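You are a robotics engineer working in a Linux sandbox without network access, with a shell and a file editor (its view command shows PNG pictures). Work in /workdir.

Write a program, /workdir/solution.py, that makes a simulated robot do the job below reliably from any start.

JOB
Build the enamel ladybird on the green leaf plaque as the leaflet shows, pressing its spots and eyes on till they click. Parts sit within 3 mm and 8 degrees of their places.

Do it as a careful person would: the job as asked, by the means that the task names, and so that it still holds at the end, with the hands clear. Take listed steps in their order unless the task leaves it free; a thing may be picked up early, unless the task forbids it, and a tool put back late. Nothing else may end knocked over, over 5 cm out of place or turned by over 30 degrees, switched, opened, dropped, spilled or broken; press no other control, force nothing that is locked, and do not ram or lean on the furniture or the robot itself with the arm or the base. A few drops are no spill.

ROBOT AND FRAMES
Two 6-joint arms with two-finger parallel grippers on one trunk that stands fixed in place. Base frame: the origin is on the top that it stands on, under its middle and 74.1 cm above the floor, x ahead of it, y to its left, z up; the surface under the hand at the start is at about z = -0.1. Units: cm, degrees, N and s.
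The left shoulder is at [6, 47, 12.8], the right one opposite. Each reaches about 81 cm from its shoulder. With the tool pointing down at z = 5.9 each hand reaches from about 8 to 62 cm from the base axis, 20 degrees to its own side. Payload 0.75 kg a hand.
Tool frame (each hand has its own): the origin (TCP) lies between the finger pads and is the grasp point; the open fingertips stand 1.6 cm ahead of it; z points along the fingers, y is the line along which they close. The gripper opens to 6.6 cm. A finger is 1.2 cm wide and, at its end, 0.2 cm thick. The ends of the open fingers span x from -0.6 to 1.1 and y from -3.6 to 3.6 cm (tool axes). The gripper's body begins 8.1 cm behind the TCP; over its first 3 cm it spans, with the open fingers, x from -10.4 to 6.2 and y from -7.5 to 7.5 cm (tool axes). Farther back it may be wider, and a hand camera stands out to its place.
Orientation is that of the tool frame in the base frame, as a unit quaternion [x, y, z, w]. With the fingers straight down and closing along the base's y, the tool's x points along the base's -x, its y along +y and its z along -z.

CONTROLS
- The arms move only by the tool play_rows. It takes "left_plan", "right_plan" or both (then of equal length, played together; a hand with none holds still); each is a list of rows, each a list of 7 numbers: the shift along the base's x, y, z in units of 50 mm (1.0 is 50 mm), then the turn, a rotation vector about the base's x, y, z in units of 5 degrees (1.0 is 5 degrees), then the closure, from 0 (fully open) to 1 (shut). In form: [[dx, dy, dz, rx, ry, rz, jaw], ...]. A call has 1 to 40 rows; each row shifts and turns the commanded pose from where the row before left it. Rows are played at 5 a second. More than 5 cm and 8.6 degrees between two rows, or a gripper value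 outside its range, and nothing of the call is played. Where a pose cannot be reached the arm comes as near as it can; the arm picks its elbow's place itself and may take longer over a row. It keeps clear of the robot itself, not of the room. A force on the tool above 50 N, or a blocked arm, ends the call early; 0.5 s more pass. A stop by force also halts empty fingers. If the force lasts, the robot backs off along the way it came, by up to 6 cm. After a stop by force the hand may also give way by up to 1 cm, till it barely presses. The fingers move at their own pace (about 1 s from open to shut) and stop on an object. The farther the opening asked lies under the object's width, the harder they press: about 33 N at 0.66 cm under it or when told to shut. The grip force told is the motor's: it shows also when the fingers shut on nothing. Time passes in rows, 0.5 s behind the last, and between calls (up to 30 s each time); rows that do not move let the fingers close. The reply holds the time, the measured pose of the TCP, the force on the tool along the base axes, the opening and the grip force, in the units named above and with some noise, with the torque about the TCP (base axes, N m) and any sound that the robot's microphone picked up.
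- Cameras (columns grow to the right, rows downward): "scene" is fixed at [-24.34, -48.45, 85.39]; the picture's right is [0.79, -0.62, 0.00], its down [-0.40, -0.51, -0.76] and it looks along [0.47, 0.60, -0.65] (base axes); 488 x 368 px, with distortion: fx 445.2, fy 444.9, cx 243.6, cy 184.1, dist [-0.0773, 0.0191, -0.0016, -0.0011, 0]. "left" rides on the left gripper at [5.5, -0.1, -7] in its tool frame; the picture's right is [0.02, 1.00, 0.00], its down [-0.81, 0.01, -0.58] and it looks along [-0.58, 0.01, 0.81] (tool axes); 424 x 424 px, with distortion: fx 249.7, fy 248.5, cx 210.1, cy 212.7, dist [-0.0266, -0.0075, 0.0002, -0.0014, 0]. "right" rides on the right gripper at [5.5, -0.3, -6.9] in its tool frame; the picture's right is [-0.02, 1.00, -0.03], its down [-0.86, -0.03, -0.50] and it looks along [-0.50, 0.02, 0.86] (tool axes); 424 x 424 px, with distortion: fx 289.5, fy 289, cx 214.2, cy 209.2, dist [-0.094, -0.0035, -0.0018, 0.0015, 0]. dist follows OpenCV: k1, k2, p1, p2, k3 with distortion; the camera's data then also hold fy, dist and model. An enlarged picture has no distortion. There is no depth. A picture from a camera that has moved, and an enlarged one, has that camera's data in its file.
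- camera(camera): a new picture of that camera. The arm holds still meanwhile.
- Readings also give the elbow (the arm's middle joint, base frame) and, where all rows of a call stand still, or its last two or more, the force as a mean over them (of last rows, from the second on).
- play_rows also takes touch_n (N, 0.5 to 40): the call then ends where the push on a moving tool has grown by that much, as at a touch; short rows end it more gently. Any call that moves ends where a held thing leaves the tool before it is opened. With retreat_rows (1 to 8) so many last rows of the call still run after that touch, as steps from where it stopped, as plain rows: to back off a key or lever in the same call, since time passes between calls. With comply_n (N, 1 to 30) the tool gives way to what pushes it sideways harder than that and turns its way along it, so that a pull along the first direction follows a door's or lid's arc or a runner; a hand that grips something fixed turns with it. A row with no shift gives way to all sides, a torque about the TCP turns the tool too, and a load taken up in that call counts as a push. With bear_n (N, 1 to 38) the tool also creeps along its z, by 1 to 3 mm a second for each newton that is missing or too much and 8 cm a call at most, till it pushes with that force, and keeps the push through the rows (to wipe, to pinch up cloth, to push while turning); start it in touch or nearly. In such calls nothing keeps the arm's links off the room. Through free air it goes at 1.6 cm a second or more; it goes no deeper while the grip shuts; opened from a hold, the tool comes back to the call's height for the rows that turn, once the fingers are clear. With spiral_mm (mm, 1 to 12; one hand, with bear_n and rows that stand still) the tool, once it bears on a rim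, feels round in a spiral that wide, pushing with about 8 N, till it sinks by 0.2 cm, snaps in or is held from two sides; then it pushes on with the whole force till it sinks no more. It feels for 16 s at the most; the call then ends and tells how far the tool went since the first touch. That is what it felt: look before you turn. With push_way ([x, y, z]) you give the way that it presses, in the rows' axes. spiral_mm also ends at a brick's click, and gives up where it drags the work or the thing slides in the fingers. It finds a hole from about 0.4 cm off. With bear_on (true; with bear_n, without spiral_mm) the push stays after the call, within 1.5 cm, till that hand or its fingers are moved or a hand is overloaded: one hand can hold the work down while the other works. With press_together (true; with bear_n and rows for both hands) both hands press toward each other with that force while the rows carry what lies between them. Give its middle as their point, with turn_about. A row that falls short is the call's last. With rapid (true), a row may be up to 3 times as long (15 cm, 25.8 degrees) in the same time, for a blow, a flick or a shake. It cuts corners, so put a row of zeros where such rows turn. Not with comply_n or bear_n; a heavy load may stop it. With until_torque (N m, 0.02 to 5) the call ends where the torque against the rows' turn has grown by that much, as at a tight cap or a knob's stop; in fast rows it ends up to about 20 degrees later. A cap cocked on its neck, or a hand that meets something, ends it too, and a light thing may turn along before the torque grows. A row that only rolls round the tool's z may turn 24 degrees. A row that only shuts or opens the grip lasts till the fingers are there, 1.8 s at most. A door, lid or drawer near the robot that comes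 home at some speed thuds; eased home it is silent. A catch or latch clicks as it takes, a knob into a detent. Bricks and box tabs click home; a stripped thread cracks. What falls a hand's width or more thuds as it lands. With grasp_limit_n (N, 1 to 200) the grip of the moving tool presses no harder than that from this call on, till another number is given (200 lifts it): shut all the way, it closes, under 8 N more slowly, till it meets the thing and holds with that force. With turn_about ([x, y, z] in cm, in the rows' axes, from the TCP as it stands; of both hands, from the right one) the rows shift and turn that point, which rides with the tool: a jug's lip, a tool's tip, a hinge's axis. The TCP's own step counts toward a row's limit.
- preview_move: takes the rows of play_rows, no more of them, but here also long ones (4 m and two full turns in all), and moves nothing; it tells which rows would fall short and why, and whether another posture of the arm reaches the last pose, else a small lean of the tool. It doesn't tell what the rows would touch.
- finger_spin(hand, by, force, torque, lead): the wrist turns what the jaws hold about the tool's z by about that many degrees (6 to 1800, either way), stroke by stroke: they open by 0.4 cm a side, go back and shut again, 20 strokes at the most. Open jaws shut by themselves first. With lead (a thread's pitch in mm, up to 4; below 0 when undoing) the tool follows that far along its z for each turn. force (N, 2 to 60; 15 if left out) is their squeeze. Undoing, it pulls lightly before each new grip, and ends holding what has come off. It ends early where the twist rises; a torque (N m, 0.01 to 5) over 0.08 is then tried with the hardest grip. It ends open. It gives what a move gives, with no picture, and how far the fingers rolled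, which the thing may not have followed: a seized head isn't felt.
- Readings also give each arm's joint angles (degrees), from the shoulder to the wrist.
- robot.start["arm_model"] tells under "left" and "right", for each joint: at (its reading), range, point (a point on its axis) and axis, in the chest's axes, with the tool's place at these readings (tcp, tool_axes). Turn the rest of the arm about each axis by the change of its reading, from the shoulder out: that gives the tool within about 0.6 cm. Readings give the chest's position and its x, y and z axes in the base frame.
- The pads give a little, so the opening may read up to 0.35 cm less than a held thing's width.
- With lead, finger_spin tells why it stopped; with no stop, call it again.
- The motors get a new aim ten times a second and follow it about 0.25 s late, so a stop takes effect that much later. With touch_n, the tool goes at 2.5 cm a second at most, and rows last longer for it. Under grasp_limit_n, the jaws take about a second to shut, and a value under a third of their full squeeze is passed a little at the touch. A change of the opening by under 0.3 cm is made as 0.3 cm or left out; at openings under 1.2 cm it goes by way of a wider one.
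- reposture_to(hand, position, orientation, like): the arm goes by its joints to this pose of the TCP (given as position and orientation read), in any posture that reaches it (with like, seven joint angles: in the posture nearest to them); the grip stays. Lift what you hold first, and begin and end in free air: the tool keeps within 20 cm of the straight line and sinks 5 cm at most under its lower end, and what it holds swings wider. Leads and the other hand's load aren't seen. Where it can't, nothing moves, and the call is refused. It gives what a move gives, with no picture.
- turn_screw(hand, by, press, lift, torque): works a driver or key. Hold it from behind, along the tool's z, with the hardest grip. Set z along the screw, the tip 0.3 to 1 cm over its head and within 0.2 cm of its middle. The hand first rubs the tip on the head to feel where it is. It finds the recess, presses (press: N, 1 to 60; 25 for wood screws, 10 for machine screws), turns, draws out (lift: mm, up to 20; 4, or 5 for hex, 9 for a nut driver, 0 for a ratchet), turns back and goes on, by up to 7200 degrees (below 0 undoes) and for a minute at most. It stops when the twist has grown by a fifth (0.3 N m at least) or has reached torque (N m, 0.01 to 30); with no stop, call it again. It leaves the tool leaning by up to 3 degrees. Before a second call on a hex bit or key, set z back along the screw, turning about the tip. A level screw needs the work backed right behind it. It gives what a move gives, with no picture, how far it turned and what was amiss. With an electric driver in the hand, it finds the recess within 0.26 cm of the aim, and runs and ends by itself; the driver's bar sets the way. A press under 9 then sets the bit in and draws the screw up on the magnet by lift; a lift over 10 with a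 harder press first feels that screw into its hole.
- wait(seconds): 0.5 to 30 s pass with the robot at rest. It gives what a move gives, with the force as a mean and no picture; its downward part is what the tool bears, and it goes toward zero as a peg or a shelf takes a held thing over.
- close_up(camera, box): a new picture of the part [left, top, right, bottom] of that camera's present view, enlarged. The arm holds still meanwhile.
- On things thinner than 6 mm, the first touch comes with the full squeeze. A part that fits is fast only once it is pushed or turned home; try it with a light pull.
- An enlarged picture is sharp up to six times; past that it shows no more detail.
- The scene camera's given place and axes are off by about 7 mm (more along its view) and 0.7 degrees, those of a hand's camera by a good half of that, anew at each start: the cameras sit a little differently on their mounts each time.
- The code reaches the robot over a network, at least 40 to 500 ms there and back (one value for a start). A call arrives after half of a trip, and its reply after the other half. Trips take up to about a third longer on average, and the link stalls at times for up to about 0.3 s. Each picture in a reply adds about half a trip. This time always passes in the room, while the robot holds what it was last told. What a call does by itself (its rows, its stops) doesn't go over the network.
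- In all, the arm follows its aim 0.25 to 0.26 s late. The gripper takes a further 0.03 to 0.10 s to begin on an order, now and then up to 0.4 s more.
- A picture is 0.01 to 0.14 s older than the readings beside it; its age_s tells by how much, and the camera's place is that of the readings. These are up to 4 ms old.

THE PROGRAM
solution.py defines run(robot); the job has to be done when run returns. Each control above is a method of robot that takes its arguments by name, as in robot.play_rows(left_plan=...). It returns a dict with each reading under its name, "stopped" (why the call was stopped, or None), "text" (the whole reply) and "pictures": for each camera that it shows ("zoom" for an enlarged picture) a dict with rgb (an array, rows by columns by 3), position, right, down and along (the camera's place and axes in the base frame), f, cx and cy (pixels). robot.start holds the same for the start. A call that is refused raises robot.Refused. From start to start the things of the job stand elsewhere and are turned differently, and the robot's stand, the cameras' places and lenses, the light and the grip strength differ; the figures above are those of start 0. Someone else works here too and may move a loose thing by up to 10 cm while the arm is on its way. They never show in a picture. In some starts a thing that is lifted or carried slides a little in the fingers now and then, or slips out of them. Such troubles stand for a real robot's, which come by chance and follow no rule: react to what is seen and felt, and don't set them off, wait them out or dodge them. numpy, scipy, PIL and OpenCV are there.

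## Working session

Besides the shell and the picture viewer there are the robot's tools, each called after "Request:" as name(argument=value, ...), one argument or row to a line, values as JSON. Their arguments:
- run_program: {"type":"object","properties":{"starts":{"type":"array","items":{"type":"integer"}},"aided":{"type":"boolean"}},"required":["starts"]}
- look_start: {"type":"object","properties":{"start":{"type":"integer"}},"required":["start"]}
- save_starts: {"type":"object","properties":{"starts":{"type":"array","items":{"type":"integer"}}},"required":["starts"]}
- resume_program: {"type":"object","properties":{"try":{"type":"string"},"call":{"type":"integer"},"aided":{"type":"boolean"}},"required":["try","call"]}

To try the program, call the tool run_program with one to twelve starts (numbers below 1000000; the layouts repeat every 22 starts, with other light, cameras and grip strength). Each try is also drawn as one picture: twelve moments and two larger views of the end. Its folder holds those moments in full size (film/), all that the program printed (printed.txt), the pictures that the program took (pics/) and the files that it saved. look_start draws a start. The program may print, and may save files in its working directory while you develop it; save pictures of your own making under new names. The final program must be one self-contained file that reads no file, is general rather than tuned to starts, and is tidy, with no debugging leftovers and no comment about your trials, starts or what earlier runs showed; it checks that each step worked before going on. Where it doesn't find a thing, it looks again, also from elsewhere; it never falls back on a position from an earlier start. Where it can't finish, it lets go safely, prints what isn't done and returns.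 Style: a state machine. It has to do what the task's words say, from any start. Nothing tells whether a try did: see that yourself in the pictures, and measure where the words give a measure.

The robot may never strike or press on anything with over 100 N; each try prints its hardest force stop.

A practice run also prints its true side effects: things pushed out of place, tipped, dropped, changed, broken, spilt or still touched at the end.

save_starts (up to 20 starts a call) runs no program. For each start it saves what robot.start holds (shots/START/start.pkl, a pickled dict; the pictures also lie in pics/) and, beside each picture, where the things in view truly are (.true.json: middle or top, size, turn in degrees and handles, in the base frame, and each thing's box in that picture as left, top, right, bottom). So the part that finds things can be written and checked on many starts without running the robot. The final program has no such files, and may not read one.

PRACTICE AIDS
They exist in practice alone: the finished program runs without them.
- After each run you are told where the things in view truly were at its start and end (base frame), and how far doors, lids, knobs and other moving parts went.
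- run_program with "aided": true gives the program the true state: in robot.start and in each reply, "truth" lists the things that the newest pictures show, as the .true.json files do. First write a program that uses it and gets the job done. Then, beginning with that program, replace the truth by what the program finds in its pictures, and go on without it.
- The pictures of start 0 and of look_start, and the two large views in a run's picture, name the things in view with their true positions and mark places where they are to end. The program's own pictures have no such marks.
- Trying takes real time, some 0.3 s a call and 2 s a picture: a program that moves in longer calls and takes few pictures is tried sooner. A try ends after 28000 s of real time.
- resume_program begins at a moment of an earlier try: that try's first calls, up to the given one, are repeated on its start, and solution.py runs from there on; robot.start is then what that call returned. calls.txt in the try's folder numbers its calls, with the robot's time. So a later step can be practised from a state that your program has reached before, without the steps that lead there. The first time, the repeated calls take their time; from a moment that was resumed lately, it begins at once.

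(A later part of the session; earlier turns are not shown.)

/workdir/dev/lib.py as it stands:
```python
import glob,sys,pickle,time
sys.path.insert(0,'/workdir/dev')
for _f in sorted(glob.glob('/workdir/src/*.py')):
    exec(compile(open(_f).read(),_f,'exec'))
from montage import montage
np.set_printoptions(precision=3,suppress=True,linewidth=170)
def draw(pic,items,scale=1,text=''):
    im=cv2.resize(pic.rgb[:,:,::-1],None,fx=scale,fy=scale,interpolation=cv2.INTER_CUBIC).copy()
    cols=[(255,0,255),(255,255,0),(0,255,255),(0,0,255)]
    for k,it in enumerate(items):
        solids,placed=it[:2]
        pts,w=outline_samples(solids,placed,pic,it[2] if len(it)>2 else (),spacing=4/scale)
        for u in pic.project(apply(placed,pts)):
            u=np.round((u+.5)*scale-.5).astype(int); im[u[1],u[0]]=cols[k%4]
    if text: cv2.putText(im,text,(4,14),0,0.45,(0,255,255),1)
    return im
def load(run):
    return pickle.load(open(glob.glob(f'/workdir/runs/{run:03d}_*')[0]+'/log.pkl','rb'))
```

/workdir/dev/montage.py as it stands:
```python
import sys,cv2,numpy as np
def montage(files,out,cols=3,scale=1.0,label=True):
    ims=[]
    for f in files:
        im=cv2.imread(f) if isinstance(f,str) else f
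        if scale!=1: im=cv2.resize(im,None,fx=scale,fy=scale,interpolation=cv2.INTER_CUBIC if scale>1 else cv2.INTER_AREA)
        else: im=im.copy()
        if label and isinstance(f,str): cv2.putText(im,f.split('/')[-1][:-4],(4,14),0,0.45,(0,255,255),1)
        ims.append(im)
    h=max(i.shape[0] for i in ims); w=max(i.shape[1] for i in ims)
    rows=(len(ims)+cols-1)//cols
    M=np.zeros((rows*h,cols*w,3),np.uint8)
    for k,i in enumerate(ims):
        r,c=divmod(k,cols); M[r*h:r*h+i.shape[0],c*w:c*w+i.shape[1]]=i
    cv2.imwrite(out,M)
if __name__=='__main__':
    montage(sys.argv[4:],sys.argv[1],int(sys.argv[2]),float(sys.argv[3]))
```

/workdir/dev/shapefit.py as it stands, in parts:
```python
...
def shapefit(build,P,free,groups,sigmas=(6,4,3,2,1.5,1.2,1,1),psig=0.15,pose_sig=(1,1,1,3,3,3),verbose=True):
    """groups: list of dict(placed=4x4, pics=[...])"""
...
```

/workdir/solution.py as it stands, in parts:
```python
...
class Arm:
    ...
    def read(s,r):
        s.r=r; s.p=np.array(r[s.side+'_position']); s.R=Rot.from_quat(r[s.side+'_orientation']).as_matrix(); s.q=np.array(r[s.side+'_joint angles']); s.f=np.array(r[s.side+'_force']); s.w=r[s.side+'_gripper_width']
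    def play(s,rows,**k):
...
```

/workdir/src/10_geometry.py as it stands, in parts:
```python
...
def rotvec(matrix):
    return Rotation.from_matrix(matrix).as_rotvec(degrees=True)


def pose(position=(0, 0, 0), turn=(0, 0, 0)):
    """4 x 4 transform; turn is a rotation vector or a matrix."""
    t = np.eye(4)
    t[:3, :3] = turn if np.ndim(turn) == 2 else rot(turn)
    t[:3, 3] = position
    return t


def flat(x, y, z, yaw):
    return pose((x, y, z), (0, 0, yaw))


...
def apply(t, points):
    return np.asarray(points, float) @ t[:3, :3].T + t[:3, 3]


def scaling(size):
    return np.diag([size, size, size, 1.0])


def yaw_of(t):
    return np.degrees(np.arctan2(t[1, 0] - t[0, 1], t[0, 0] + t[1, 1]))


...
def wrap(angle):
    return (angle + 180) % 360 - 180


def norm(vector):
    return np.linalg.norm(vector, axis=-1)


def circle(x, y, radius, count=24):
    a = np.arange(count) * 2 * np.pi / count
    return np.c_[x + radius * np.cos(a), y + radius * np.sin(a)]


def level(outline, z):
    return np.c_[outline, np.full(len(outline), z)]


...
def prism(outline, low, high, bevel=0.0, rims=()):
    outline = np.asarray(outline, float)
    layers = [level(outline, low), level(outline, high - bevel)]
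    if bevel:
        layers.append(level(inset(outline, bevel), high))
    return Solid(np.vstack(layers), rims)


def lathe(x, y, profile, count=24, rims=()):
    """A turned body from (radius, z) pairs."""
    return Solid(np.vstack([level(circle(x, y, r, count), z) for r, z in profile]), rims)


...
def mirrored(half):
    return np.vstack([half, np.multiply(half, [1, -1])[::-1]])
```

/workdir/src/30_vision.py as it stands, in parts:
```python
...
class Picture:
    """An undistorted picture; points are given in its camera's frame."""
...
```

View /workdir/view/m.png

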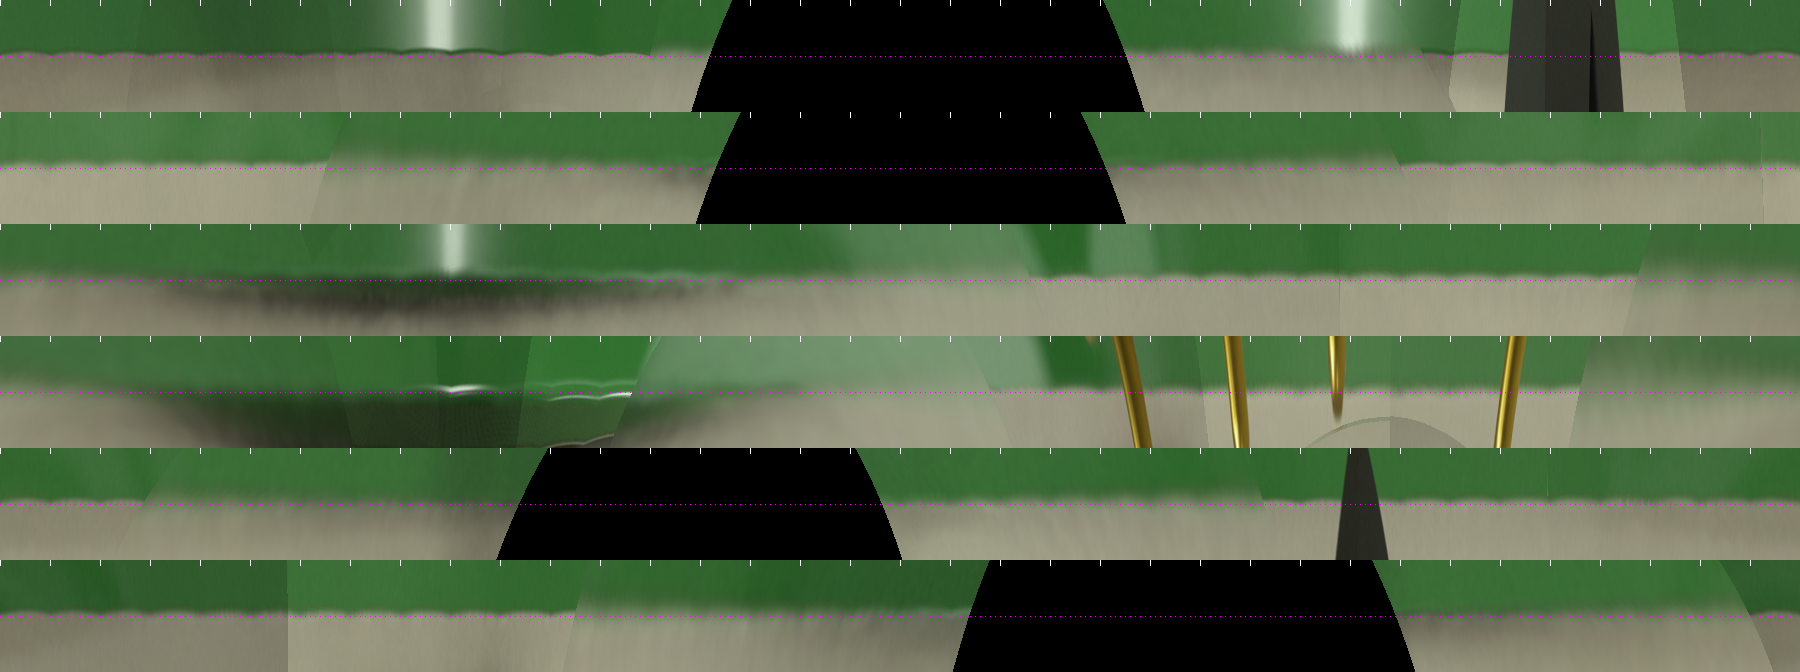

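```bash
cd /workdir; cat > dev/fit_parts.py <<'EOF'
from shapefit import *
d=load(6)['log']; s=25.6/26
# plaque in new units
P=dict(a=13,b=11.2,lo=0.3,top=0.9,bev=0.1,bt=2.0,bb=0.04,b0x=6,b0y=1.8,b1x=3.8,b1y=2.7,b2x=-4.05,b2y=3.05,b3x=-8.2,b3y=1.75,g0=1.83,g1=2.77,gi=0.44,go=0.7,gh=1.3,r=0.3,rt=0.18,ch=0.2,lh=1.9,ph=3.7,ch2=3.0)
def build(P):
    t=np.arange(36)*2*np.pi/36
    S=[prism(np.c_[P['a']*np.cos(t),P['b']*np.sin(t)*(1-0.1*np.cos(t))],P['lo'],P['top'],P['bev']),
       prism(mirrored([(P[f'b{i}x'],P[f'b{i}y']) for i in range(4)]),P['top'],P['bt'])]
    pin=lambda x,y,lo,hi: lathe(x,y,[(P['r'],lo),(P['r'],hi-P['ch']),(P['rt'],hi)],24,[level(circle(x,y,P['rt'],24),hi)])
    for sg in (1,-1):
        for x,y,a in ((7.05,1.4,28),(.4,4,62),(-2.6,4.4,90),(-5.8,3.6,120)):
            y*=sg;a*=sg
            S.append(pin(x,y,P['top'],P['lh']))
            for s2 in (1,-1):
                S.append(prism(apply(flat(x,y,0,a),level(box(P['g0'],P['g1'],s2*P['gi'],s2*P['go']),0))[:,:2],P['top'],P['gh']))
        for x,y,h in ((5.5,1.3,'ph'),(3.05,2,'ch2'),(-.4,1.9,'ph'),(-3.9,2.4,'ph'),(-7.2,1.65,'ph')): S.append(pin(x,sg*y,P['bt'],P[h]))
    return S
_,Ts=pickle.load(open('dev/plaque.pkl','rb'))
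groups=[dict(pics=[Picture(p) for p in d if p['tag'].split('_')[0]==tag],placed=T@pose((0,0,0.7))@scaling(0.8485)@pose((-.012,0,-0.9))) for tag,T in zip(('top','s0','s1','s2','s3','s4'),Ts)]
P=shapefit(build,P,[k for k in P if k!='top'],groups,sigmas=(4,3,3,2,2,1.5,1.5,1.2,1,1,1,1),verbose=False)
print({k:round(float(v),3) for k,v in P.items()})
ims=[]
def hole(x,y,r,z): return level(circle(x,y,r),z)
def wing(sg):
    def b(P):
        t=np.linspace(np.arccos((P['x1']-P['cx'])/P['a']),np.pi-np.arcsin(P['y0']/P['b']),28)
        o=np.vstack([[P['x1'],P['y0']],np.c_[P['cx']+P['a']*np.cos(t),P['b']*np.sin(t)]])*[1,sg]
        return [prism(o,0,P['h'],0,[hole(x,sg*y,P['r'],P['h']) for x,y in ((-.4,1.9),(-3.9,2.4),(-7.2,1.65))])]
    return b
def collar(P): return [prism(mirrored([(P['x0'],P['y0']),(P['x1'],P['y1']),(P['x2'],P['y2'])]),0,P['h'],0,[hole(3.05,y,P['r'],P['h']) for y in (2,-2)])]
def head(P):
    t=np.linspace(-np.pi/2,np.pi/2,25)
    return [prism(np.c_[P['x0']+P['a']*np.cos(t),P['b']*np.sin(t)],0,P['h'],0,[hole(5.5,y,P['r'],P['h']) for y in (1.3,-1.3)])]
def leg(P):
    return [lathe(0,0,[(P['R'],0),(P['R'],P['h'])],32,[hole(0,0,P['r'],P['h'])]),prism(box(P['R']-.07,P['L']-P['F']+.08,-P['w'],P['w']),0,P['hs']),lathe(P['L'],0,[(P['F'],0),(P['F'],P['hf']-P['c']),(P['F']-P['c2'],P['hf'])],32)]
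def spot(P): return [lathe(0,0,[(P['R'],0),(P['R'],P['h1']),(P['r'],P['h'])],32,[hole(0,0,P['r'],P['h'])])]
W0=dict(x1=2.0,cx=-2.2,a=7.0,b=5.6,y0=0.08,h=1.1,r=0.35)
for n,b,P,fix,(x,y,a),c in (('left wing case',wing(1),W0,'',(22.1,-15.1,3),(-3.6,2.85)),('right wing case',wing(-1),W0,'',(13.9,-4,25),(-3.6,-2.85)),
    ('ladybird collar',collar,dict(x0=2.1,y0=4.2,x1=3.2,y1=3.7,x2=4.0,y2=2.9,h=1.1,r=.35),'',(36.5,-6.4,-9),(3.05,0)),
    ('ladybird head',head,dict(x0=4.15,a=3.75,b=2.8,h=1.1,r=.35),'',(32.5,-19.3,-30),(6,0)),
    ('f',leg,dict(R=.72,r=.35,h=1,L=4.2,F=.65,w=.3,hs=.95,hf=1,c=.2,c2=.1),'L',(30.8,28.9,4),(2.05,0)),
    ('l',leg,dict(R=.72,r=.35,h=1,L=4.9,F=.55,w=.3,hs=.95,hf=1,c=.2,c2=.1),'L',(37.9,38.5,10),(2.35,0)),
    ('ladybird spot',spot,dict(R=1,h1=1.0,r=.82,h=1.4),'R',(36.4,-15.2,0),(0,0))):
    groups=[]
    for v in ('top','side'):
        pics=[Picture(p) for p in d if p['tag'].split('_')[0]==n+v]
        W=flat(x,y,-.6,a)@scaling(s); C=pose((-c[0],-c[1],0)); K=inv(pics[0].told)
        f=Fit(b(P),pics[::-1],lambda x:[K@W@pose(x[:3],x[3:])@C]*2,[1,1,1,2,2,3],slack=1.2,blur=0.3)
        groups.append(dict(placed=f.place(f.x)[0],pics=pics[1:])); print('  ',f.x,f.support)
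    P=shapefit(b,P,[k for k in P if k!=fix],groups,sigmas=(5,5,4,4,3,3,2,2,1.5,1.5,1.2,1,1,1,1),psig=.05,pose_sig=(1,1,1,.3,.3,1),verbose=False)
    print(n,{k:round(float(v),3) for k,v in P.items()})
    ims+=[draw(g['pics'][0],[(b(P),g['placed'])]) for g in groups]
montage(ims[2:],'view/m.png',4)
EOF
python3 dev/fit_parts.py
```

```text
{'a': 12.943, 'b': 11.148, 'lo': 0.237, 'top': 0.9, 'bev': 0.013, 'bt': 1.967, 'bb': 0.04, 'b0x': 5.976, 'b0y': 1.783, 'b1x': 3.783, 'b1y': 2.686, 'b2x': -4.05, 'b2y': 3.053, 'b3x': -8.179, 'b3y': 1.742, 'g0': 1.83, 'g1': 2.773, 'gi': 0.437, 'go': 0.702, 'gh': 1.296, 'r': 0.293, 'rt': 0.184, 'ch': 0.156, 'lh': 1.878, 'ph': 3.698, 'ch2': 2.999}
   [ 0.623 -0.245 -0.239 -1.218 -0.316  0.743] 0.9297752808988764
   [ 0.498  0.254  0.055 -0.194 -1.045  0.892] 0.9540481400437637
left wing case {'x1': 1.941, 'cx': -2.426, 'a': 6.781, 'b': 5.547, 'y0': 0.085, 'h': 1.057, 'r': 0.342}
   [ 0.544 -0.438 -0.103  0.1   -0.413  1.233] 0.8981233243967829
   [ 0.556  0.152  0.205  0.878 -1.302  1.337] 0.9187935034802784
right wing case {'x1': 1.942, 'cx': -2.435, 'a': 6.786, 'b': 5.577, 'y0': 0.096, 'h': 1.076, 'r': 0.339}
   [ 0.555 -0.165 -0.123 -1.762 -3.23   0.837] 0.970074812967581
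   [ 0.677  0.659 -0.539  1.854 -3.101  2.801] 0.888283378746594
ladybird collar {'x0': 2.124, 'y0': 4.161, 'x1': 3.245, 'y1': 3.676, 'x2': 4.026, 'y2': 2.845, 'h': 0.972, 'r': 0.356}
   [ 0.562 -0.03  -0.088 -2.639 -1.454  1.163] 0.9060052219321149
   [ 0.249  0.032  0.036 -0.922 -1.22   1.232] 0.8678304239401496
ladybird head {'x0': 4.213, 'a': 3.772, 'b': 2.792, 'h': 1.041, 'r': 0.345}
   [-0.178 -0.232 -1.472 -0.636  4.144  1.451] 0.7822085889570553
   [ 1.119 -1.178 -0.128 -2.703  1.912 -0.827] 0.7951807228915663
f {'R': 0.74, 'r': 0.373, 'h': 0.987, 'L': 4.2, 'F': 0.695, 'w': 0.31, 'hs': 0.964, 'hf': 0.919, 'c': 0.144, 'c2': 0.013}
   [-0.041 -0.27  -1.091  0.746  4.296  1.288] 0.8579234972677595
   [ 1.261 -1.286 -0.254 -3.518  0.756 -0.023] 0.8284023668639053
l {'R': 0.735, 'r': 0.342, 'h': 0.956, 'L': 4.9, 'F': 0.53, 'w': 0.311, 'hs': 0.92, 'hf': 0.907, 'c': 0.057, 'c2': 0.016}
   [ 0.533 -0.267 -0.049  0.819 -2.82  -0.264] 0.7177777777777777
   [ 0.747  0.513 -0.739  2.356 -3.126  1.391] 0.6831395348837209
ladybird spot {'R': 1.0, 'h1': 0.784, 'r': 0.868, 'h': 1.257}
```

View /workdir/view/m.png

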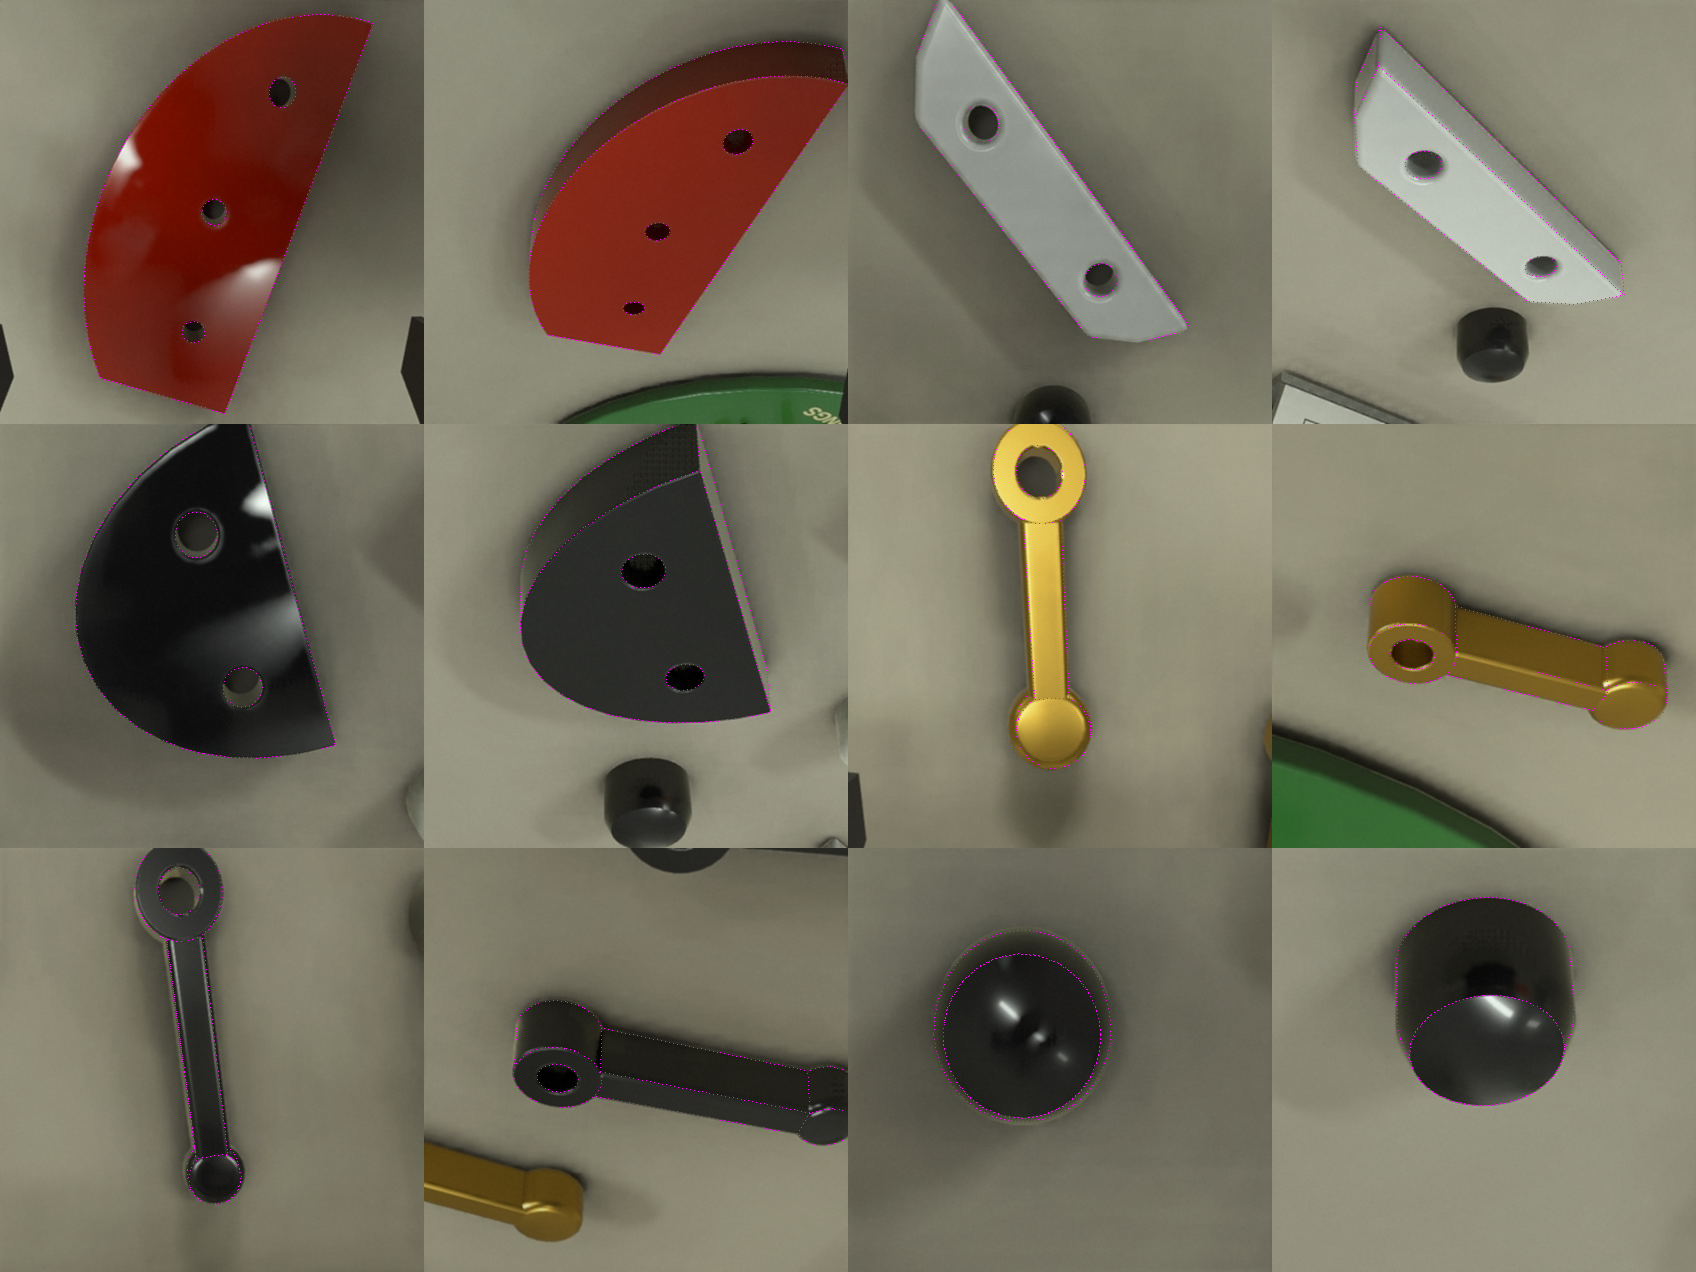

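```bash
cd /workdir; cat > src/20_kit.py <<'EOF'

# ---------------------------------------------------------------- the kit at its nominal size
# Plaque frame: origin on the table under its middle, x toward the ladybird's head.

LEAF_TOP, BODY_TOP, PIN_TOP = 0.9, 2.0, 3.7
SHELL_TOP = BODY_TOP + 1.1
LEG_PINS = [(0.4, 4.0, 62), (-2.6, 4.4, 90), (-5.8, 3.6, 120)]
FEELER_PIN = (7.05, 1.4, 28)
WING_PINS = [(-0.4, 1.9), (-3.9, 2.4), (-7.2, 1.65)]
COLLAR_PIN, HEAD_PIN = (3.05, 2.0), (5.5, 1.3)


def plaque_solids():
    def pin(x, y, low, high):
        return lathe(x, y, [(0.295, low), (0.295, high - 0.17), (0.182, high)], 16,
                     [level(circle(x, y, 0.182, 16), high)])

    a = np.radians(np.arange(0, 360, 10))
    leaf = np.c_[12.95 * np.cos(a), 11.15 * np.sin(a) * (1 - 0.1 * np.cos(a))]
    body = mirrored([(5.976, 1.783), (3.783, 2.686), (-4.05, 3.053), (-8.179, 1.742)])
    solids = [prism(leaf, 0.24, LEAF_TOP, 0.02), prism(body, LEAF_TOP, 1.97)]
    for side in (1, -1):
        for x, y, heading in LEG_PINS + [FEELER_PIN]:
            solids.append(pin(x, side * y, LEAF_TOP, 1.88))
            for edge in (1, -1):
                guide = level(box(1.83, 2.77, 0.437 * edge, 0.702 * edge), 0)
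                guide = apply(flat(x, side * y, 0, side * heading), guide)
                solids.append(prism(guide[:, :2], LEAF_TOP, 1.3))
        solids += [pin(x, side * y, 1.97, PIN_TOP) for x, y in WING_PINS + [HEAD_PIN]]
        solids.append(pin(COLLAR_PIN[0], side * COLLAR_PIN[1], 1.97, 3.0))
    return solids


def plate(outline, holes, thickness):
    return prism(outline, 0, thickness, rims=[level(circle(x, y, 0.345), thickness) for x, y in holes])


def limb_solids(length, foot):
    """Ring about the origin, shaft along x, round foot."""
    return [plate(circle(0, 0, 0.74, 32), [(0, 0)], 0.98),
            prism(box(0.67, length - foot + 0.08, -0.31, 0.31), 0, 0.95),
            prism(circle(length, 0, foot, 32), 0, 0.91, 0.02)]


def wing_solids(side):
    a = np.linspace(np.arccos(4.37 / 6.785), np.pi - 0.016, 28)
    outline = np.vstack([(1.94, 0.09), np.c_[6.785 * np.cos(a) - 2.43, 5.565 * np.sin(a)]])
    return [plate(outline * [1, side], [(x, side * y) for x, y in WING_PINS], 1.07)]


def collar_solids():
    outline = mirrored([(2.124, 4.16), (3.245, 3.676), (4.026, 2.845)])
    return [plate(outline, mirrored([COLLAR_PIN]), 1.02)]


def head_solids():
    a = np.radians(np.linspace(-90, 90, 25))
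    return [plate(np.c_[4.213 + 3.772 * np.cos(a), 2.792 * np.sin(a)], mirrored([HEAD_PIN]), 1.05)]


def cap_solids(profile):
    radius, top = profile[-1]
    return [lathe(0, 0, profile, 32, [level(circle(0, 0, radius, 32), top)])]


PLAQUE = plaque_solids()

EOF
cat > src/40_arm.py <<'EOF'

# ---------------------------------------------------------------- the arms

DOWN = np.diag([-1.0, 1.0, -1.0])
REAL_JOINTS = [0, 1, 3, 4, 5, 6]


class Chain:
    """One arm's kinematics as the motors tell them."""

    def __init__(self, start, side):
        model = start["arm_model"][side]
        chest = pose(np.subtract(start[side + "_position"], model["tcp"]))
        self.zero, self.range, points, axes = (np.array(model[key], float)[REAL_JOINTS]
                                               for key in ("at", "range", "point", "axis"))
        self.points, self.axes = apply(chest, points), axes / norm(axes)[:, None]
        turn = Rotation.from_matrix(np.transpose(model["tool_axes"])).as_matrix()
        self.tool = chest @ pose(model["tcp"], turn)
        self.shoulder = self.points[1]
        self.wrist = apply(inv(self.tool), self.points[4])

    def frames(self, joints):
        """The tool's pose, and a point on each joint's axis and that axis."""
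        t, points, axes = np.eye(4), [], []
        for point, axis, angle in zip(self.points, self.axes, joints - self.zero):
            points.append(t[:3, :3] @ point + t[:3, 3])
            axes.append(t[:3, :3] @ axis)
            turn = rot(axis * angle)
            t = t @ pose(point - turn @ point, turn)
        return t @ self.tool, np.array(points), np.array(axes)

    def forward(self, joints):
        return self.frames(joints)[0]

    def jacobian(self, joints):
        tool, points, axes = self.frames(joints)
        return tool, np.vstack([np.radians(np.cross(axes, tool[:3, 3] - points)).T, axes.T])

    def inverse(self, target, joints, weights=(1, 1, 1, 0.3, 0.3, 0.3), hold=0.0):
        """Joint angles near the given ones that come closest to the target."""
        first, weights = joints, np.array(weights, float)
        for _ in range(40):
            tool, jacobian = self.jacobian(joints)
            rows = jacobian * weights[:, None]
            step = np.linalg.solve(rows.T @ rows + (hold + 1e-5) * np.eye(6),
                                   rows.T @ (gap(tool, target) * weights) + hold * (first - joints))
            joints = joints + step * min(1, 20 / (abs(step).max() + 1e-9))
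            joints[:5] = np.clip(joints[:5], *self.range[:5].T)
            if abs(step).max() < 0.01:
                break
        return joints

    def bearing(self, point):
        return np.degrees(np.arctan2(*(point - self.shoulder)[1::-1]))

    def solve(self, target):
        """Elbow-up joint angles for a pose, or None if it is not comfortably in reach."""
        wrist = apply(target, self.wrist)
        if norm(wrist - self.shoulder) > 59.0:
            return None
        joints = np.array([0.0, 5.0, 100.0, 0.0, 75.0, 0.0])
        joints[0] = self.zero[0] + self.axes[0, 2] * (self.bearing(wrist) - self.bearing(self.points[4]))
        tool, _, axes = self.frames(joints)
        joints[5] = np.sign(axes[5, 2]) * yaw_of(target @ inv(tool))
        joints = self.inverse(target, joints)
        joints[5] = wrap(joints[5])
        inside = (joints > self.range[:, 0] + 5).all() and (joints < self.range[:, 1] - 5).all()
        if inside and joints[4] > 12 and abs(gap(self.forward(joints), target)).max() < 0.05:
            return joints
        return None


def gap(now, target):
    """Shift and rotation vector from one pose to another, in base axes."""
    return np.r_[target[:3, 3] - now[:3, 3], rotvec(target[:3, :3] @ now[:3, :3].T)]

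EOF
cat > dev/base1.py <<'EOF'
import pickle,time
np.set_printoptions(precision=3,suppress=True,linewidth=170)
LOG=[]
class TArm:
    def __init__(s,robot,side):
        s.robot,s.side=robot,side; s.chain=Chain(robot.start,side); s.read(robot.start); s.cq=s.q.copy(); s.jaw=0.
    def read(s,r):
        s.r=r; s.T=pose(r[s.side+'_position'],Rotation.from_quat(r[s.side+'_orientation']).as_matrix())
        s.q=s.chain.inverse(s.T,np.array(r[s.side+'_joint angles'])[REAL_JOINTS],(100,100,100,25,25,25),900)
        s.f=np.array(r[s.side+'_force']); s.m=np.array(r[s.side+'_moment']); s.w=r[s.side+'_gripper_width']
    def path(s,qs,**k):
        rows=[]; T=s.chain.forward(s.cq)
        for q in qs:
            N=s.chain.forward(q); rows.append([float(v) for v in gap(T,N)/5]+[s.jaw]); T=N
        s.cq=np.array(qs[-1])
        r=s.robot.play_rows(**{s.side+'_plan':rows},**k); s.read(r)
        if r['stopped']: print('stopped',r['stopped'])
    def go(s,T,rest=1):
        q=s.chain.solve(T)
        if q is None: return False
        n=int(np.ceil(max(abs(q-s.cq)[:5].max()/3.5,abs(q-s.cq)[5]/5)))
        qs=[s.cq+(q-s.cq)*t for t in np.linspace(0,1,n+1)[1:]]+[q]*rest
        for i in range(0,len(qs),40): s.path(qs[i:i+40])
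        return True
    def state(s):
        return dict(q=s.q,cq=s.cq,T=s.T,f=s.f,m=s.m,w=s.w,t=s.r['t'],side=s.side)
def shot(robot,cam,box,arm=None,tag=''):
    r=robot.close_up(camera=cam,box=[float(b) for b in box]); p=dict(r['pictures']['zoom']); p['tag']=tag; p['cam']=cam
    if arm: p['arm']=arm.state()
    LOG.append(p); return Picture(p)
def save(robot):
    pickle.dump({'start':dict(robot.start),'log':LOG},open('log.pkl','wb'))
EOF
cat src/*.py dev/base1.py > solution.py; cat >> solution.py <<'EOF'
def run(robot):
    L=TArm(robot,'left'); R=TArm(robot,'right')
    c=np.array([t for t in robot.start['truth'] if t['name']=='leaf plaque'][0]['centre'])
    R.go(pose((25,-33,15),DOWN))
    for A,p in ((R,(25,-30,9)),(L,(14,18,9))):
        A.go(pose(p,rot((0,15,0))@DOWN))
        for j in (0,0.4,0.7,1):
            A.jaw=j; A.path([A.cq]*6)
            shot(robot,A.side,[0,0,424,424],A,'fing_full')
            shot(robot,A.side,[102,112,322,332],A,'fing_z')
        A.jaw=0
    L.go(pose((25,20,18),DOWN))
    rng=np.random.default_rng(1); k=0
    while k<45:
        yaw=rng.uniform(-150,110); p=np.array([rng.uniform(15,42),rng.uniform(0,52),rng.uniform(10,24)])
        if k%3==0: p=c+[rng.uniform(-8,3),rng.uniform(-6,6),rng.uniform(7,10)]
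        if norm(p[:2])<26 or norm(p[:2]-[6,47])<22: continue
        T=pose(p,rot([*rng.uniform(-20,20,2),0])@rot((0,0,yaw))@DOWN)
        d=apply(inv(T),c)-[5.5,0,-7]; d/=norm(d)
        if d@[-0.35,0,0.937]<0.9: continue
        if not L.go(T,2): continue
        shot(robot,'left',[0,0,424,424],L,'cal'); k+=1
    L.go(pose(c+[0,0,7],DOWN))
    if abs(c[0]-26.7)<.1:
      for j in range(6):
        for n,sg in ((14,1),(28,-1),(20,1)):
            for i in range(n):
                q=L.cq.copy(); q[j]+=sg*(0.1 if j<3 else 0.15); L.path([q])
                if i%3==0: shot(robot,'left',[62,12,362,312],L,f'ramp{j}')
                else: LOG.append(dict(tag=f'ramp{j}',arm=L.state()))
    save(robot)
EOF
```

```text
(no output)
```

Request:
run_program(
  starts=[6,7,9],
  aided=true,
)

```text
start 6: the program ran to its end; ended at 577 s after 629 calls; force stops 0; side effects: none; picture: runs/007_start6/film.png
truly, at the start (base frame, cm): leaf plaque middle [26.7, 13.7, 1.2], turned -87.0 degrees; ladybird leg middle [20.6, 45.7, -0.1], turned -21.0 degrees; ladybird leg middle [22.2, 41.4, -0.1], turned 12.0 degrees; ladybird leg middle [25.0, 38.3, -0.1], turned -7.0 degrees; ladybird leg middle [31.3, 47.8, -0.1], turned -6.0 degrees; ladybird leg middle [37.7, 43.9, -0.1], turned 20.0 degrees; ladybird leg middle [37.9, 38.5, -0.1], turned 10.0 degrees; ladybird feeler middle [30.8, 28.9, -0.1], turned 4.0 degrees; ladybird feeler middle [34.8, 33.8, -0.1], turned -2.0 degrees; right wing case middle [13.9, -4.0, -0.1], turned -65.0 degrees; left wing case middle [22.1, -15.1, -0.1], turned -87.0 degrees; ladybird collar middle [36.5, -6.4, -0.1], turned -99.0 degrees; ladybird head middle [32.5, -19.3, -0.1], turned -120.0 degrees; ladybird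 spot middle [46.8, -10.2, 0.1], turned 108.0 degrees; ladybird spot middle [36.4, -15.2, 0.1], turned 105.0 degrees; ladybird spot middle [8.9, 31.3, 0.1], turned 65.0 degrees
truly, at the end (base frame, cm): leaf plaque middle [26.7, 13.7, 1.2], turned -87.0 degrees; ladybird leg middle [20.6, 45.7, -0.1], turned -21.0 degrees; ladybird leg middle [22.2, 41.4, -0.1], turned 12.0 degrees; ladybird leg middle [25.0, 38.3, -0.1], turned -7.0 degrees; ladybird leg middle [31.3, 47.8, -0.1], turned -6.0 degrees; ladybird leg middle [37.7, 43.9, -0.1], turned 20.0 degrees; ladybird leg middle [37.9, 38.5, -0.1], turned 10.0 degrees; ladybird feeler middle [30.8, 28.9, -0.1], turned 4.0 degrees; ladybird feeler middle [34.8, 33.8, -0.1], turned -2.0 degrees; right wing case middle [13.9, -4.0, -0.1], turned -65.0 degrees; left wing case middle [22.1, -15.1, -0.1], turned -87.0 degrees; ladybird collar middle [36.5, -6.4, -0.1], turned -99.0 degrees; ladybird head middle [32.5, -19.3, -0.1], turned -120.0 degrees; ladybird spot middle [46.8, -10.2, 0.1], turned 108.0 degrees; ladybird spot middle [36.4, -15.2, 0.1], turned 105.0 degrees; ladybird spot middle [8.9, 31.3, 0.1], turned 65.0 degrees

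start 7: the program ran to its end; ended at 270 s after 124 calls; force stops 0; side effects: none; picture: runs/007_start7/film.png
truly, at the start (base frame, cm): leaf plaque middle [35.5, 18.5, 1.5], turned -114.0 degrees; ladybird leg middle [38.9, 50.8, 0.1], turned 4.0 degrees; ladybird leg middle [39.0, 45.2, 0.1], turned -31.0 degrees; ladybird leg middle [37.5, 39.2, 0.1], turned -11.0 degrees; ladybird leg middle [48.6, 45.7, 0.1], turned -7.0 degrees; ladybird leg middle [58.0, 41.7, 0.1], turned -3.0 degrees; ladybird leg middle [47.5, 39.7, 0.1], turned -23.0 degrees; ladybird feeler middle [33.3, 34.7, 0.1], turned -24.0 degrees; ladybird feeler middle [52.5, 33.0, 0.1], turned 21.0 degrees; right wing case middle [22.8, 2.1, 0.2], turned 89.0 degrees; left wing case middle [25.5, -10.9, 0.2], turned 75.0 degrees; ladybird collar middle [44.4, -3.0, 0.2], turned -87.0 degrees; ladybird head middle [34.9, -17.2, 0.2], turned -98.0 degrees; ladybird spot middle [42.7, -17.2, 0.3], turned 43.0 degrees; ladybird spot middle [20.2, 36.1, 0.3], turned 80.0 degrees; ladybird spot middle [35.5, -1.9, 0.3], turned 67.0 degrees
truly, at the end (base frame, cm): leaf plaque middle [35.5, 18.5, 1.5], turned -114.0 degrees; ladybird leg middle [38.9, 50.8, 0.1], turned 4.0 degrees; ladybird leg middle [39.0, 45.2, 0.1], turned -31.0 degrees; ladybird leg middle [37.5, 39.2, 0.1], turned -11.0 degrees; ladybird leg middle [48.6, 45.7, 0.1], turned -7.0 degrees; ladybird leg middle [58.0, 41.7, 0.1], turned -3.0 degrees; ladybird leg middle [47.5, 39.7, 0.1], turned -23.0 degrees; ladybird feeler middle [33.3, 34.7, 0.1], turned -24.0 degrees; ladybird feeler middle [52.5, 33.0, 0.1], turned 21.0 degrees; right wing case middle [22.8, 2.1, 0.2], turned 89.0 degrees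; left wing case middle [25.5, -10.9, 0.2], turned 75.0 degrees; ladybird collar middle [44.4, -3.0, 0.2], turned -87.0 degrees; ladybird head middle [34.9, -17.2, 0.2], turned -98.0 degrees; ladybird spot middle [42.7, -17.2, 0.3], turned 43.0 degrees; ladybird spot middle [20.2, 36.1, 0.3], turned 80.0 degrees; ladybird spot middle [35.5, -1.9, 0.3], turned 67.0 degrees

start 9: the program ran to its end; ended at 319 s after 124 calls; force stops 0; side effects: none; picture: runs/007_start9/film.png
truly, at the start (base frame, cm): leaf plaque middle [30.9, 11.8, 1.0], turned -56.0 degrees; ladybird leg middle [31.9, 47.3, -0.3], turned -4.0 degrees; ladybird leg middle [43.3, 34.6, -0.3], turned -1.0 degrees; ladybird leg middle [31.8, 36.1, -0.3], turned -5.0 degrees; ladybird leg middle [43.7, 48.5, -0.3], turned 36.0 degrees; ladybird leg middle [41.0, 41.5, -0.3], turned 26.0 degrees; ladybird leg middle [40.9, 37.6, -0.3], turned 6.0 degrees; ladybird feeler middle [34.5, 32.2, -0.3], turned -8.0 degrees; ladybird feeler middle [29.5, 44.0, -0.3], turned 3.0 degrees; right wing case middle [26.6, -19.0, -0.2], turned -101.0 degrees; left wing case middle [25.9, -8.6, -0.2], turned -106.0 degrees; ladybird collar middle [37.3, -10.6, -0.2], turned -90.0 degrees; ladybird head middle [41.1, -15.2, -0.2], turned -106.0 degrees; ladybird spot middle [54.2, -5.6, -0.1], turned 136.0 degrees; ladybird spot middle [56.4, -12.1, -0.1], turned 113.0 degrees; ladybird spot middle [22.8, 42.0, -0.1], turned 63.0 degrees
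truly, at the end (base frame, cm): leaf plaque middle [30.9, 11.8, 1.0], turned -56.0 degrees; ladybird leg middle [31.9, 47.3, -0.3], turned -4.0 degrees; ladybird leg middle [43.3, 34.6, -0.3], turned -1.0 degrees; ladybird leg middle [31.8, 36.1, -0.3], turned -5.0 degrees; ladybird leg middle [43.7, 48.5, -0.3], turned 36.0 degrees; ladybird leg middle [41.0, 41.5, -0.3], turned 26.0 degrees; ladybird leg middle [40.9, 37.6, -0.3], turned 6.0 degrees; ladybird feeler middle [34.5, 32.2, -0.3], turned -8.0 degrees; ladybird feeler middle [29.5, 44.0, -0.3], turned 3.0 degrees; right wing case middle [26.6, -19.0, -0.2], turned -101.0 degrees; left wing case middle [25.9, -8.6, -0.2], turned -106.0 degrees; ladybird collar middle [37.3, -10.6, -0.2], turned -90.0 degrees; ladybird head middle [41.1, -15.2, -0.2], turned -106.0 degrees; ladybird spot middle [54.2, -5.6, -0.1], turned 136.0 degrees; ladybird spot middle [56.4, -12.1, -0.1], turned 113.0 degrees; ladybird spot middle [22.8, 42.0, -0.1], turned 63.0 degrees
```

```bash
cd /workdir; cat >> dev/lib.py <<'EOF'
def load(run,start='*'):
    return pickle.load(open(glob.glob(f'/workdir/runs/{run:03d}_start{start}')[0]+'/log.pkl','rb'))
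EOF
cat > dev/cal1.py <<'EOF'
from lib import *
tr={6:(26.7,13.7,-.6,3,25.6),7:(35.5,18.5,-.45,-24,28.0),9:(30.9,11.8,-.72,34,24.7)}
out={}
for st,(x,y,z,a,l) in tr.items():
    d=load(7,st); ch=Chain(d['start'],'left'); W=flat(x,y,z,a); S=scaling(l/26); obs=[]; last=None
    for p in d['log']:
        if 'rgb' in p and p['tag'][:3] in ('cal','ram'):
            pic=Picture(p); T=inv(pic.told)@W
            f=Fit(PLAQUE,[pic],lambda x:[T@pose(x[:3],x[3:])@S],[1.5,1.5,1.5,3,3,3],slack=4,blur=0.5)
            T=T@pose(f.x[:3],f.x[3:])
            f=Fit(PLAQUE,[pic],lambda x:[T@pose(x[:3],x[3:])@S],[1.5,1.5,1.5,3,3,3],blur=0.2)
            obs.append(dict(p['arm'],tag=p['tag'],told=pic.told,seen=T@pose(f.x[:3],f.x[3:]),info=f.information,sup=f.support))
    print(st,np.array([o['sup'] for o in obs[:45]]).round(2), np.sqrt(np.diag(inv(obs[0]['info']))))
    M=np.array([gap(np.eye(4),inv(ch.forward(o['q']))@o['told']) for o in obs]); print('mount',M.mean(0),M.std(0))
    out[st]=dict(obs=obs,W=W,start=d['start'],all=[dict(p['arm'],tag=p['tag']) for p in d['log']])
pickle.dump(out,open('dev/cal1.pkl','wb'))
EOF
python3 dev/cal1.py
cat > dev/cal2.py <<'EOF'
from lib import *
D=pickle.load(open('dev/cal1.pkl','rb'))
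def grav(ch,q):
    T,pts,ax=ch.frames(q)
    ms=[(2,(pts[1]*.35+pts[2]*.65),0.8),(3,(pts[2]+pts[3])/2,0.33),(4,(pts[3]+pts[4])/2,0.41),(5,apply(T,[0,0,-15]),0.12),(6,apply(T,[-1,0,-10]),0.6)]
    return np.array([sum(np.cross(c-pts[j],[0,0,-9.81*m])@ax[j] for k,c,m in ms if k>j) for j in range(6)])/100
for st,d in D.items():
    ch=Chain(d['start'],'left'); obs=[o for o in d['obs'] if o['tag']=='cal' and o['sup']>0.6]
    M=inv(ch.forward(obs[0]['q']))@obs[0]['told']
    for o in obs:
        o['q']=ch.inverse(o['told']@inv(M),o['q']); o['g']=grav(ch,o['q']); o['L']=np.linalg.cholesky(inv(inv(o['info'])+np.diag([.02]*3+[.03]*3)**2)).T
        o['fr']=o['cq']-o['q']
    def res(x,use,raw=False):
        x=x*use; r=[]
        for o in obs:
            q=o['q']+x[:6]+x[6:12]*o['g']+x[12:18]*np.tanh(o['g']/0.03)+x[18:24]*o['fr']+x[24:30]*(o['q']-[30,0,100,0,80,0])/100
            cam=ch.forward(q)@M@pose(x[30:33],x[33:36]); seen=o['seen'].copy(); seen[:3,3]*=1+x[42]
            e=gap(np.eye(4),inv(d['W']@pose(x[36:39],x[39:42]))@cam@seen)
            r.append(e if raw else o['L']@e)
        return np.array(r) if raw else np.r_[np.ravel(r)]
    pr=np.r_[[3]*6,[1]*24,[.4]*3,[.4]*3,.05,.05,.05,.02,.02,.3,.002]
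    for name,idx in (('off',[0]),('off+sag',[0,1]),('+play',[0,1,2]),('+fric',[0,1,2,3]),('+gain',[0,1,2,3,4])):
        use=np.ones(43); use[:30]=np.repeat([i in idx for i in range(5)],6)
        s=least_squares(lambda x:np.r_[res(x,use),x/pr],np.zeros(43),loss='soft_l1',max_nfev=12)
        print(st,name,'rms',np.sqrt((res(s.x,use,True)**2).mean(0)))
        if name in('+play','+gain'): print(s.x[:42].reshape(-1,6),s.x[42])
EOF
python3 dev/cal2.py
```

```text
6 [0.84 0.86 0.8  0.87 0.89 0.82 0.7  0.81 0.76 0.84 0.72 0.87 0.73 0.87 0.87 0.78 0.69 0.88 0.84 0.72 0.92 0.75 0.76 0.88 0.83 0.81 0.84 0.86 0.91 0.8  0.73 0.68 0.75
 0.83 0.76 0.68 0.8  0.78 0.78 0.69 0.92 0.88 0.82 0.9  0.88] [0.009 0.008 0.017 0.142 0.146 0.079]
mount [  5.3    -0.71   -6.812 -32.009 -24.173  82.608] [0.015 0.015 0.013 0.032 0.034 0.029]
7 [0.79 0.71 0.8  0.84 0.93 0.92 0.77 0.75 0.78 0.8  0.81 0.73 0.78 0.73 0.94 0.86 0.9  0.7  0.71 0.83 0.85 0.76 0.86 0.91 0.83 0.79 0.91 0.85 0.89 0.91 0.83 0.89 0.84
 0.85 0.74 0.88 0.91 0.95 0.85 0.86 0.82 0.84 0.86 0.84 0.89] [0.008 0.008 0.015 0.116 0.102 0.075]
mount [  5.211  -0.458  -7.149 -27.705 -21.999  88.019] [0.013 0.014 0.012 0.081 0.064 0.031]
9 [0.71 0.9  0.79 0.83 0.85 0.62 0.77 0.97 0.89 0.8  0.86 0.79 0.71 0.88 0.9  0.74 0.62 0.93 0.75 0.9  0.91 0.84 0.83 0.81 0.88 0.78 0.72 0.87 0.82 0.82 0.78 0.8  0.66
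 0.85 0.55 0.9  0.8  0.69 0.8  0.77 0.9  0.78 0.78 0.59 0.88] [0.008 0.008 0.016 0.136 0.126 0.076]
mount [  4.597  -0.651  -6.695 -30.779 -30.408  86.35 ] [0.014 0.013 0.016 0.07  0.1   0.054]
6 off rms [0.063 0.067 0.056 0.304 0.335 0.132]
6 off+sag rms [0.087 0.08  0.079 0.298 0.359 0.138]
6 +play rms [0.079 0.071 0.084 0.305 0.381 0.142]
[[ 0.273 -0.035 -0.071 -2.175  0.125 -0.001]
 [ 0.     0.036  0.052  0.099  0.043  0.002]
 [ 0.    -0.034 -0.071  0.136  0.044  0.066]
 [-0.    -0.     0.     0.     0.     0.   ]
 [ 0.     0.    -0.     0.     0.    -0.   ]
 [-0.324  0.118 -0.824 -0.069  0.296  0.254]
 [ 0.045  0.234 -0.294 -0.451  0.26   0.233]] -0.00408070790168951
6 +fric rms [0.085 0.079 0.092 0.272 0.372 0.147]
6 +gain rms [0.092 0.078 0.09  0.271 0.377 0.15 ]
[[ 0.244 -0.023 -0.058 -2.108  0.079 -0.013]
 [ 0.     0.011  0.059  0.099  0.042  0.001]
 [ 0.    -0.023 -0.058  0.148  0.038  0.041]
 [-0.064 -0.161 -0.092 -0.029 -0.077  0.028]
 [ 0.068 -0.007 -0.089 -0.083  0.007 -0.026]
 [-0.314  0.12  -0.762 -0.056  0.283  0.26 ]
 [ 0.013  0.24  -0.247 -0.448  0.273  0.224]] -0.0074722583844454415
7 off rms [0.116 0.125 0.148 0.394 0.394 0.206]
7 off+sag rms [0.06  0.055 0.069 0.2   0.303 0.174]
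7 +play rms [0.069 0.05  0.07  0.19  0.265 0.195]
[[ 0.127 -0.007 -0.049 -1.191 -0.448  0.76 ]
 [-0.    -0.006 -0.107 -0.014  0.005  0.004]
 [ 0.    -0.007 -0.049  0.058  0.02   0.111]
 [ 0.    -0.    -0.    -0.     0.    -0.   ]
 [ 0.    -0.     0.     0.    -0.    -0.   ]
 [ 0.083  0.074  0.402 -0.253  0.21  -0.785]
 [ 0.292  0.382  0.329 -0.145  0.267 -0.25 ]] 0.0009587001482425856
7 +fric rms [0.058 0.055 0.074 0.19  0.266 0.169]
7 +gain rms [0.058 0.056 0.073 0.194 0.265 0.154]
[[ 0.125 -0.012 -0.06  -1.183 -0.446  0.746]
 [-0.     0.005 -0.118 -0.014  0.016  0.003]
 [ 0.    -0.012 -0.06   0.033 -0.017  0.095]
 [ 0.132  0.068  0.016  0.028 -0.066  0.128]
 [ 0.131 -0.006  0.029  0.001 -0.024 -0.051]
 [ 0.09   0.06   0.354 -0.199  0.209 -0.767]
 [ 0.29   0.364  0.307 -0.136  0.239 -0.24 ]] 0.004389259209798161
9 off rms [0.036 0.046 0.034 0.185 0.164 0.087]
9 off+sag rms [0.084 0.076 0.093 0.193 0.202 0.17 ]
9 +play rms [0.093 0.117 0.083 0.235 0.219 0.318]
[[ 0.829  0.082  0.041 -2.691  0.639 -2.021]
 [-0.    -0.04   0.363 -0.033  0.005 -0.004]
 [ 0.     0.082  0.041 -0.072 -0.128 -0.12 ]
 [-0.    -0.    -0.    -0.    -0.    -0.   ]
 [-0.    -0.     0.     0.     0.    -0.   ]
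 [-0.39  -0.075 -0.402  0.047 -1.097  1.727]
 [-0.45   0.619 -0.356 -0.338  0.476  1.25 ]] -0.004657704075878195
9 +fric rms [0.109 0.112 0.076 0.3   0.223 0.354]
9 +gain rms [0.137 0.116 0.094 0.333 0.269 0.561]
[[ 0.786  0.057  0.013 -2.565  0.616 -1.872]
 [ 0.    -0.068  0.386 -0.041 -0.014 -0.002]
 [-0.     0.056  0.013  0.028 -0.098 -0.054]
 [-0.329 -0.044 -0.045 -0.235 -0.149  0.413]
 [ 0.04  -0.044 -0.171  0.054  0.153 -0.366]
 [-0.417 -0.192 -0.254  0.074 -0.9    1.702]
 [-0.491  0.664 -0.293 -0.281  0.538  1.228]] -0.00829645612995611
```

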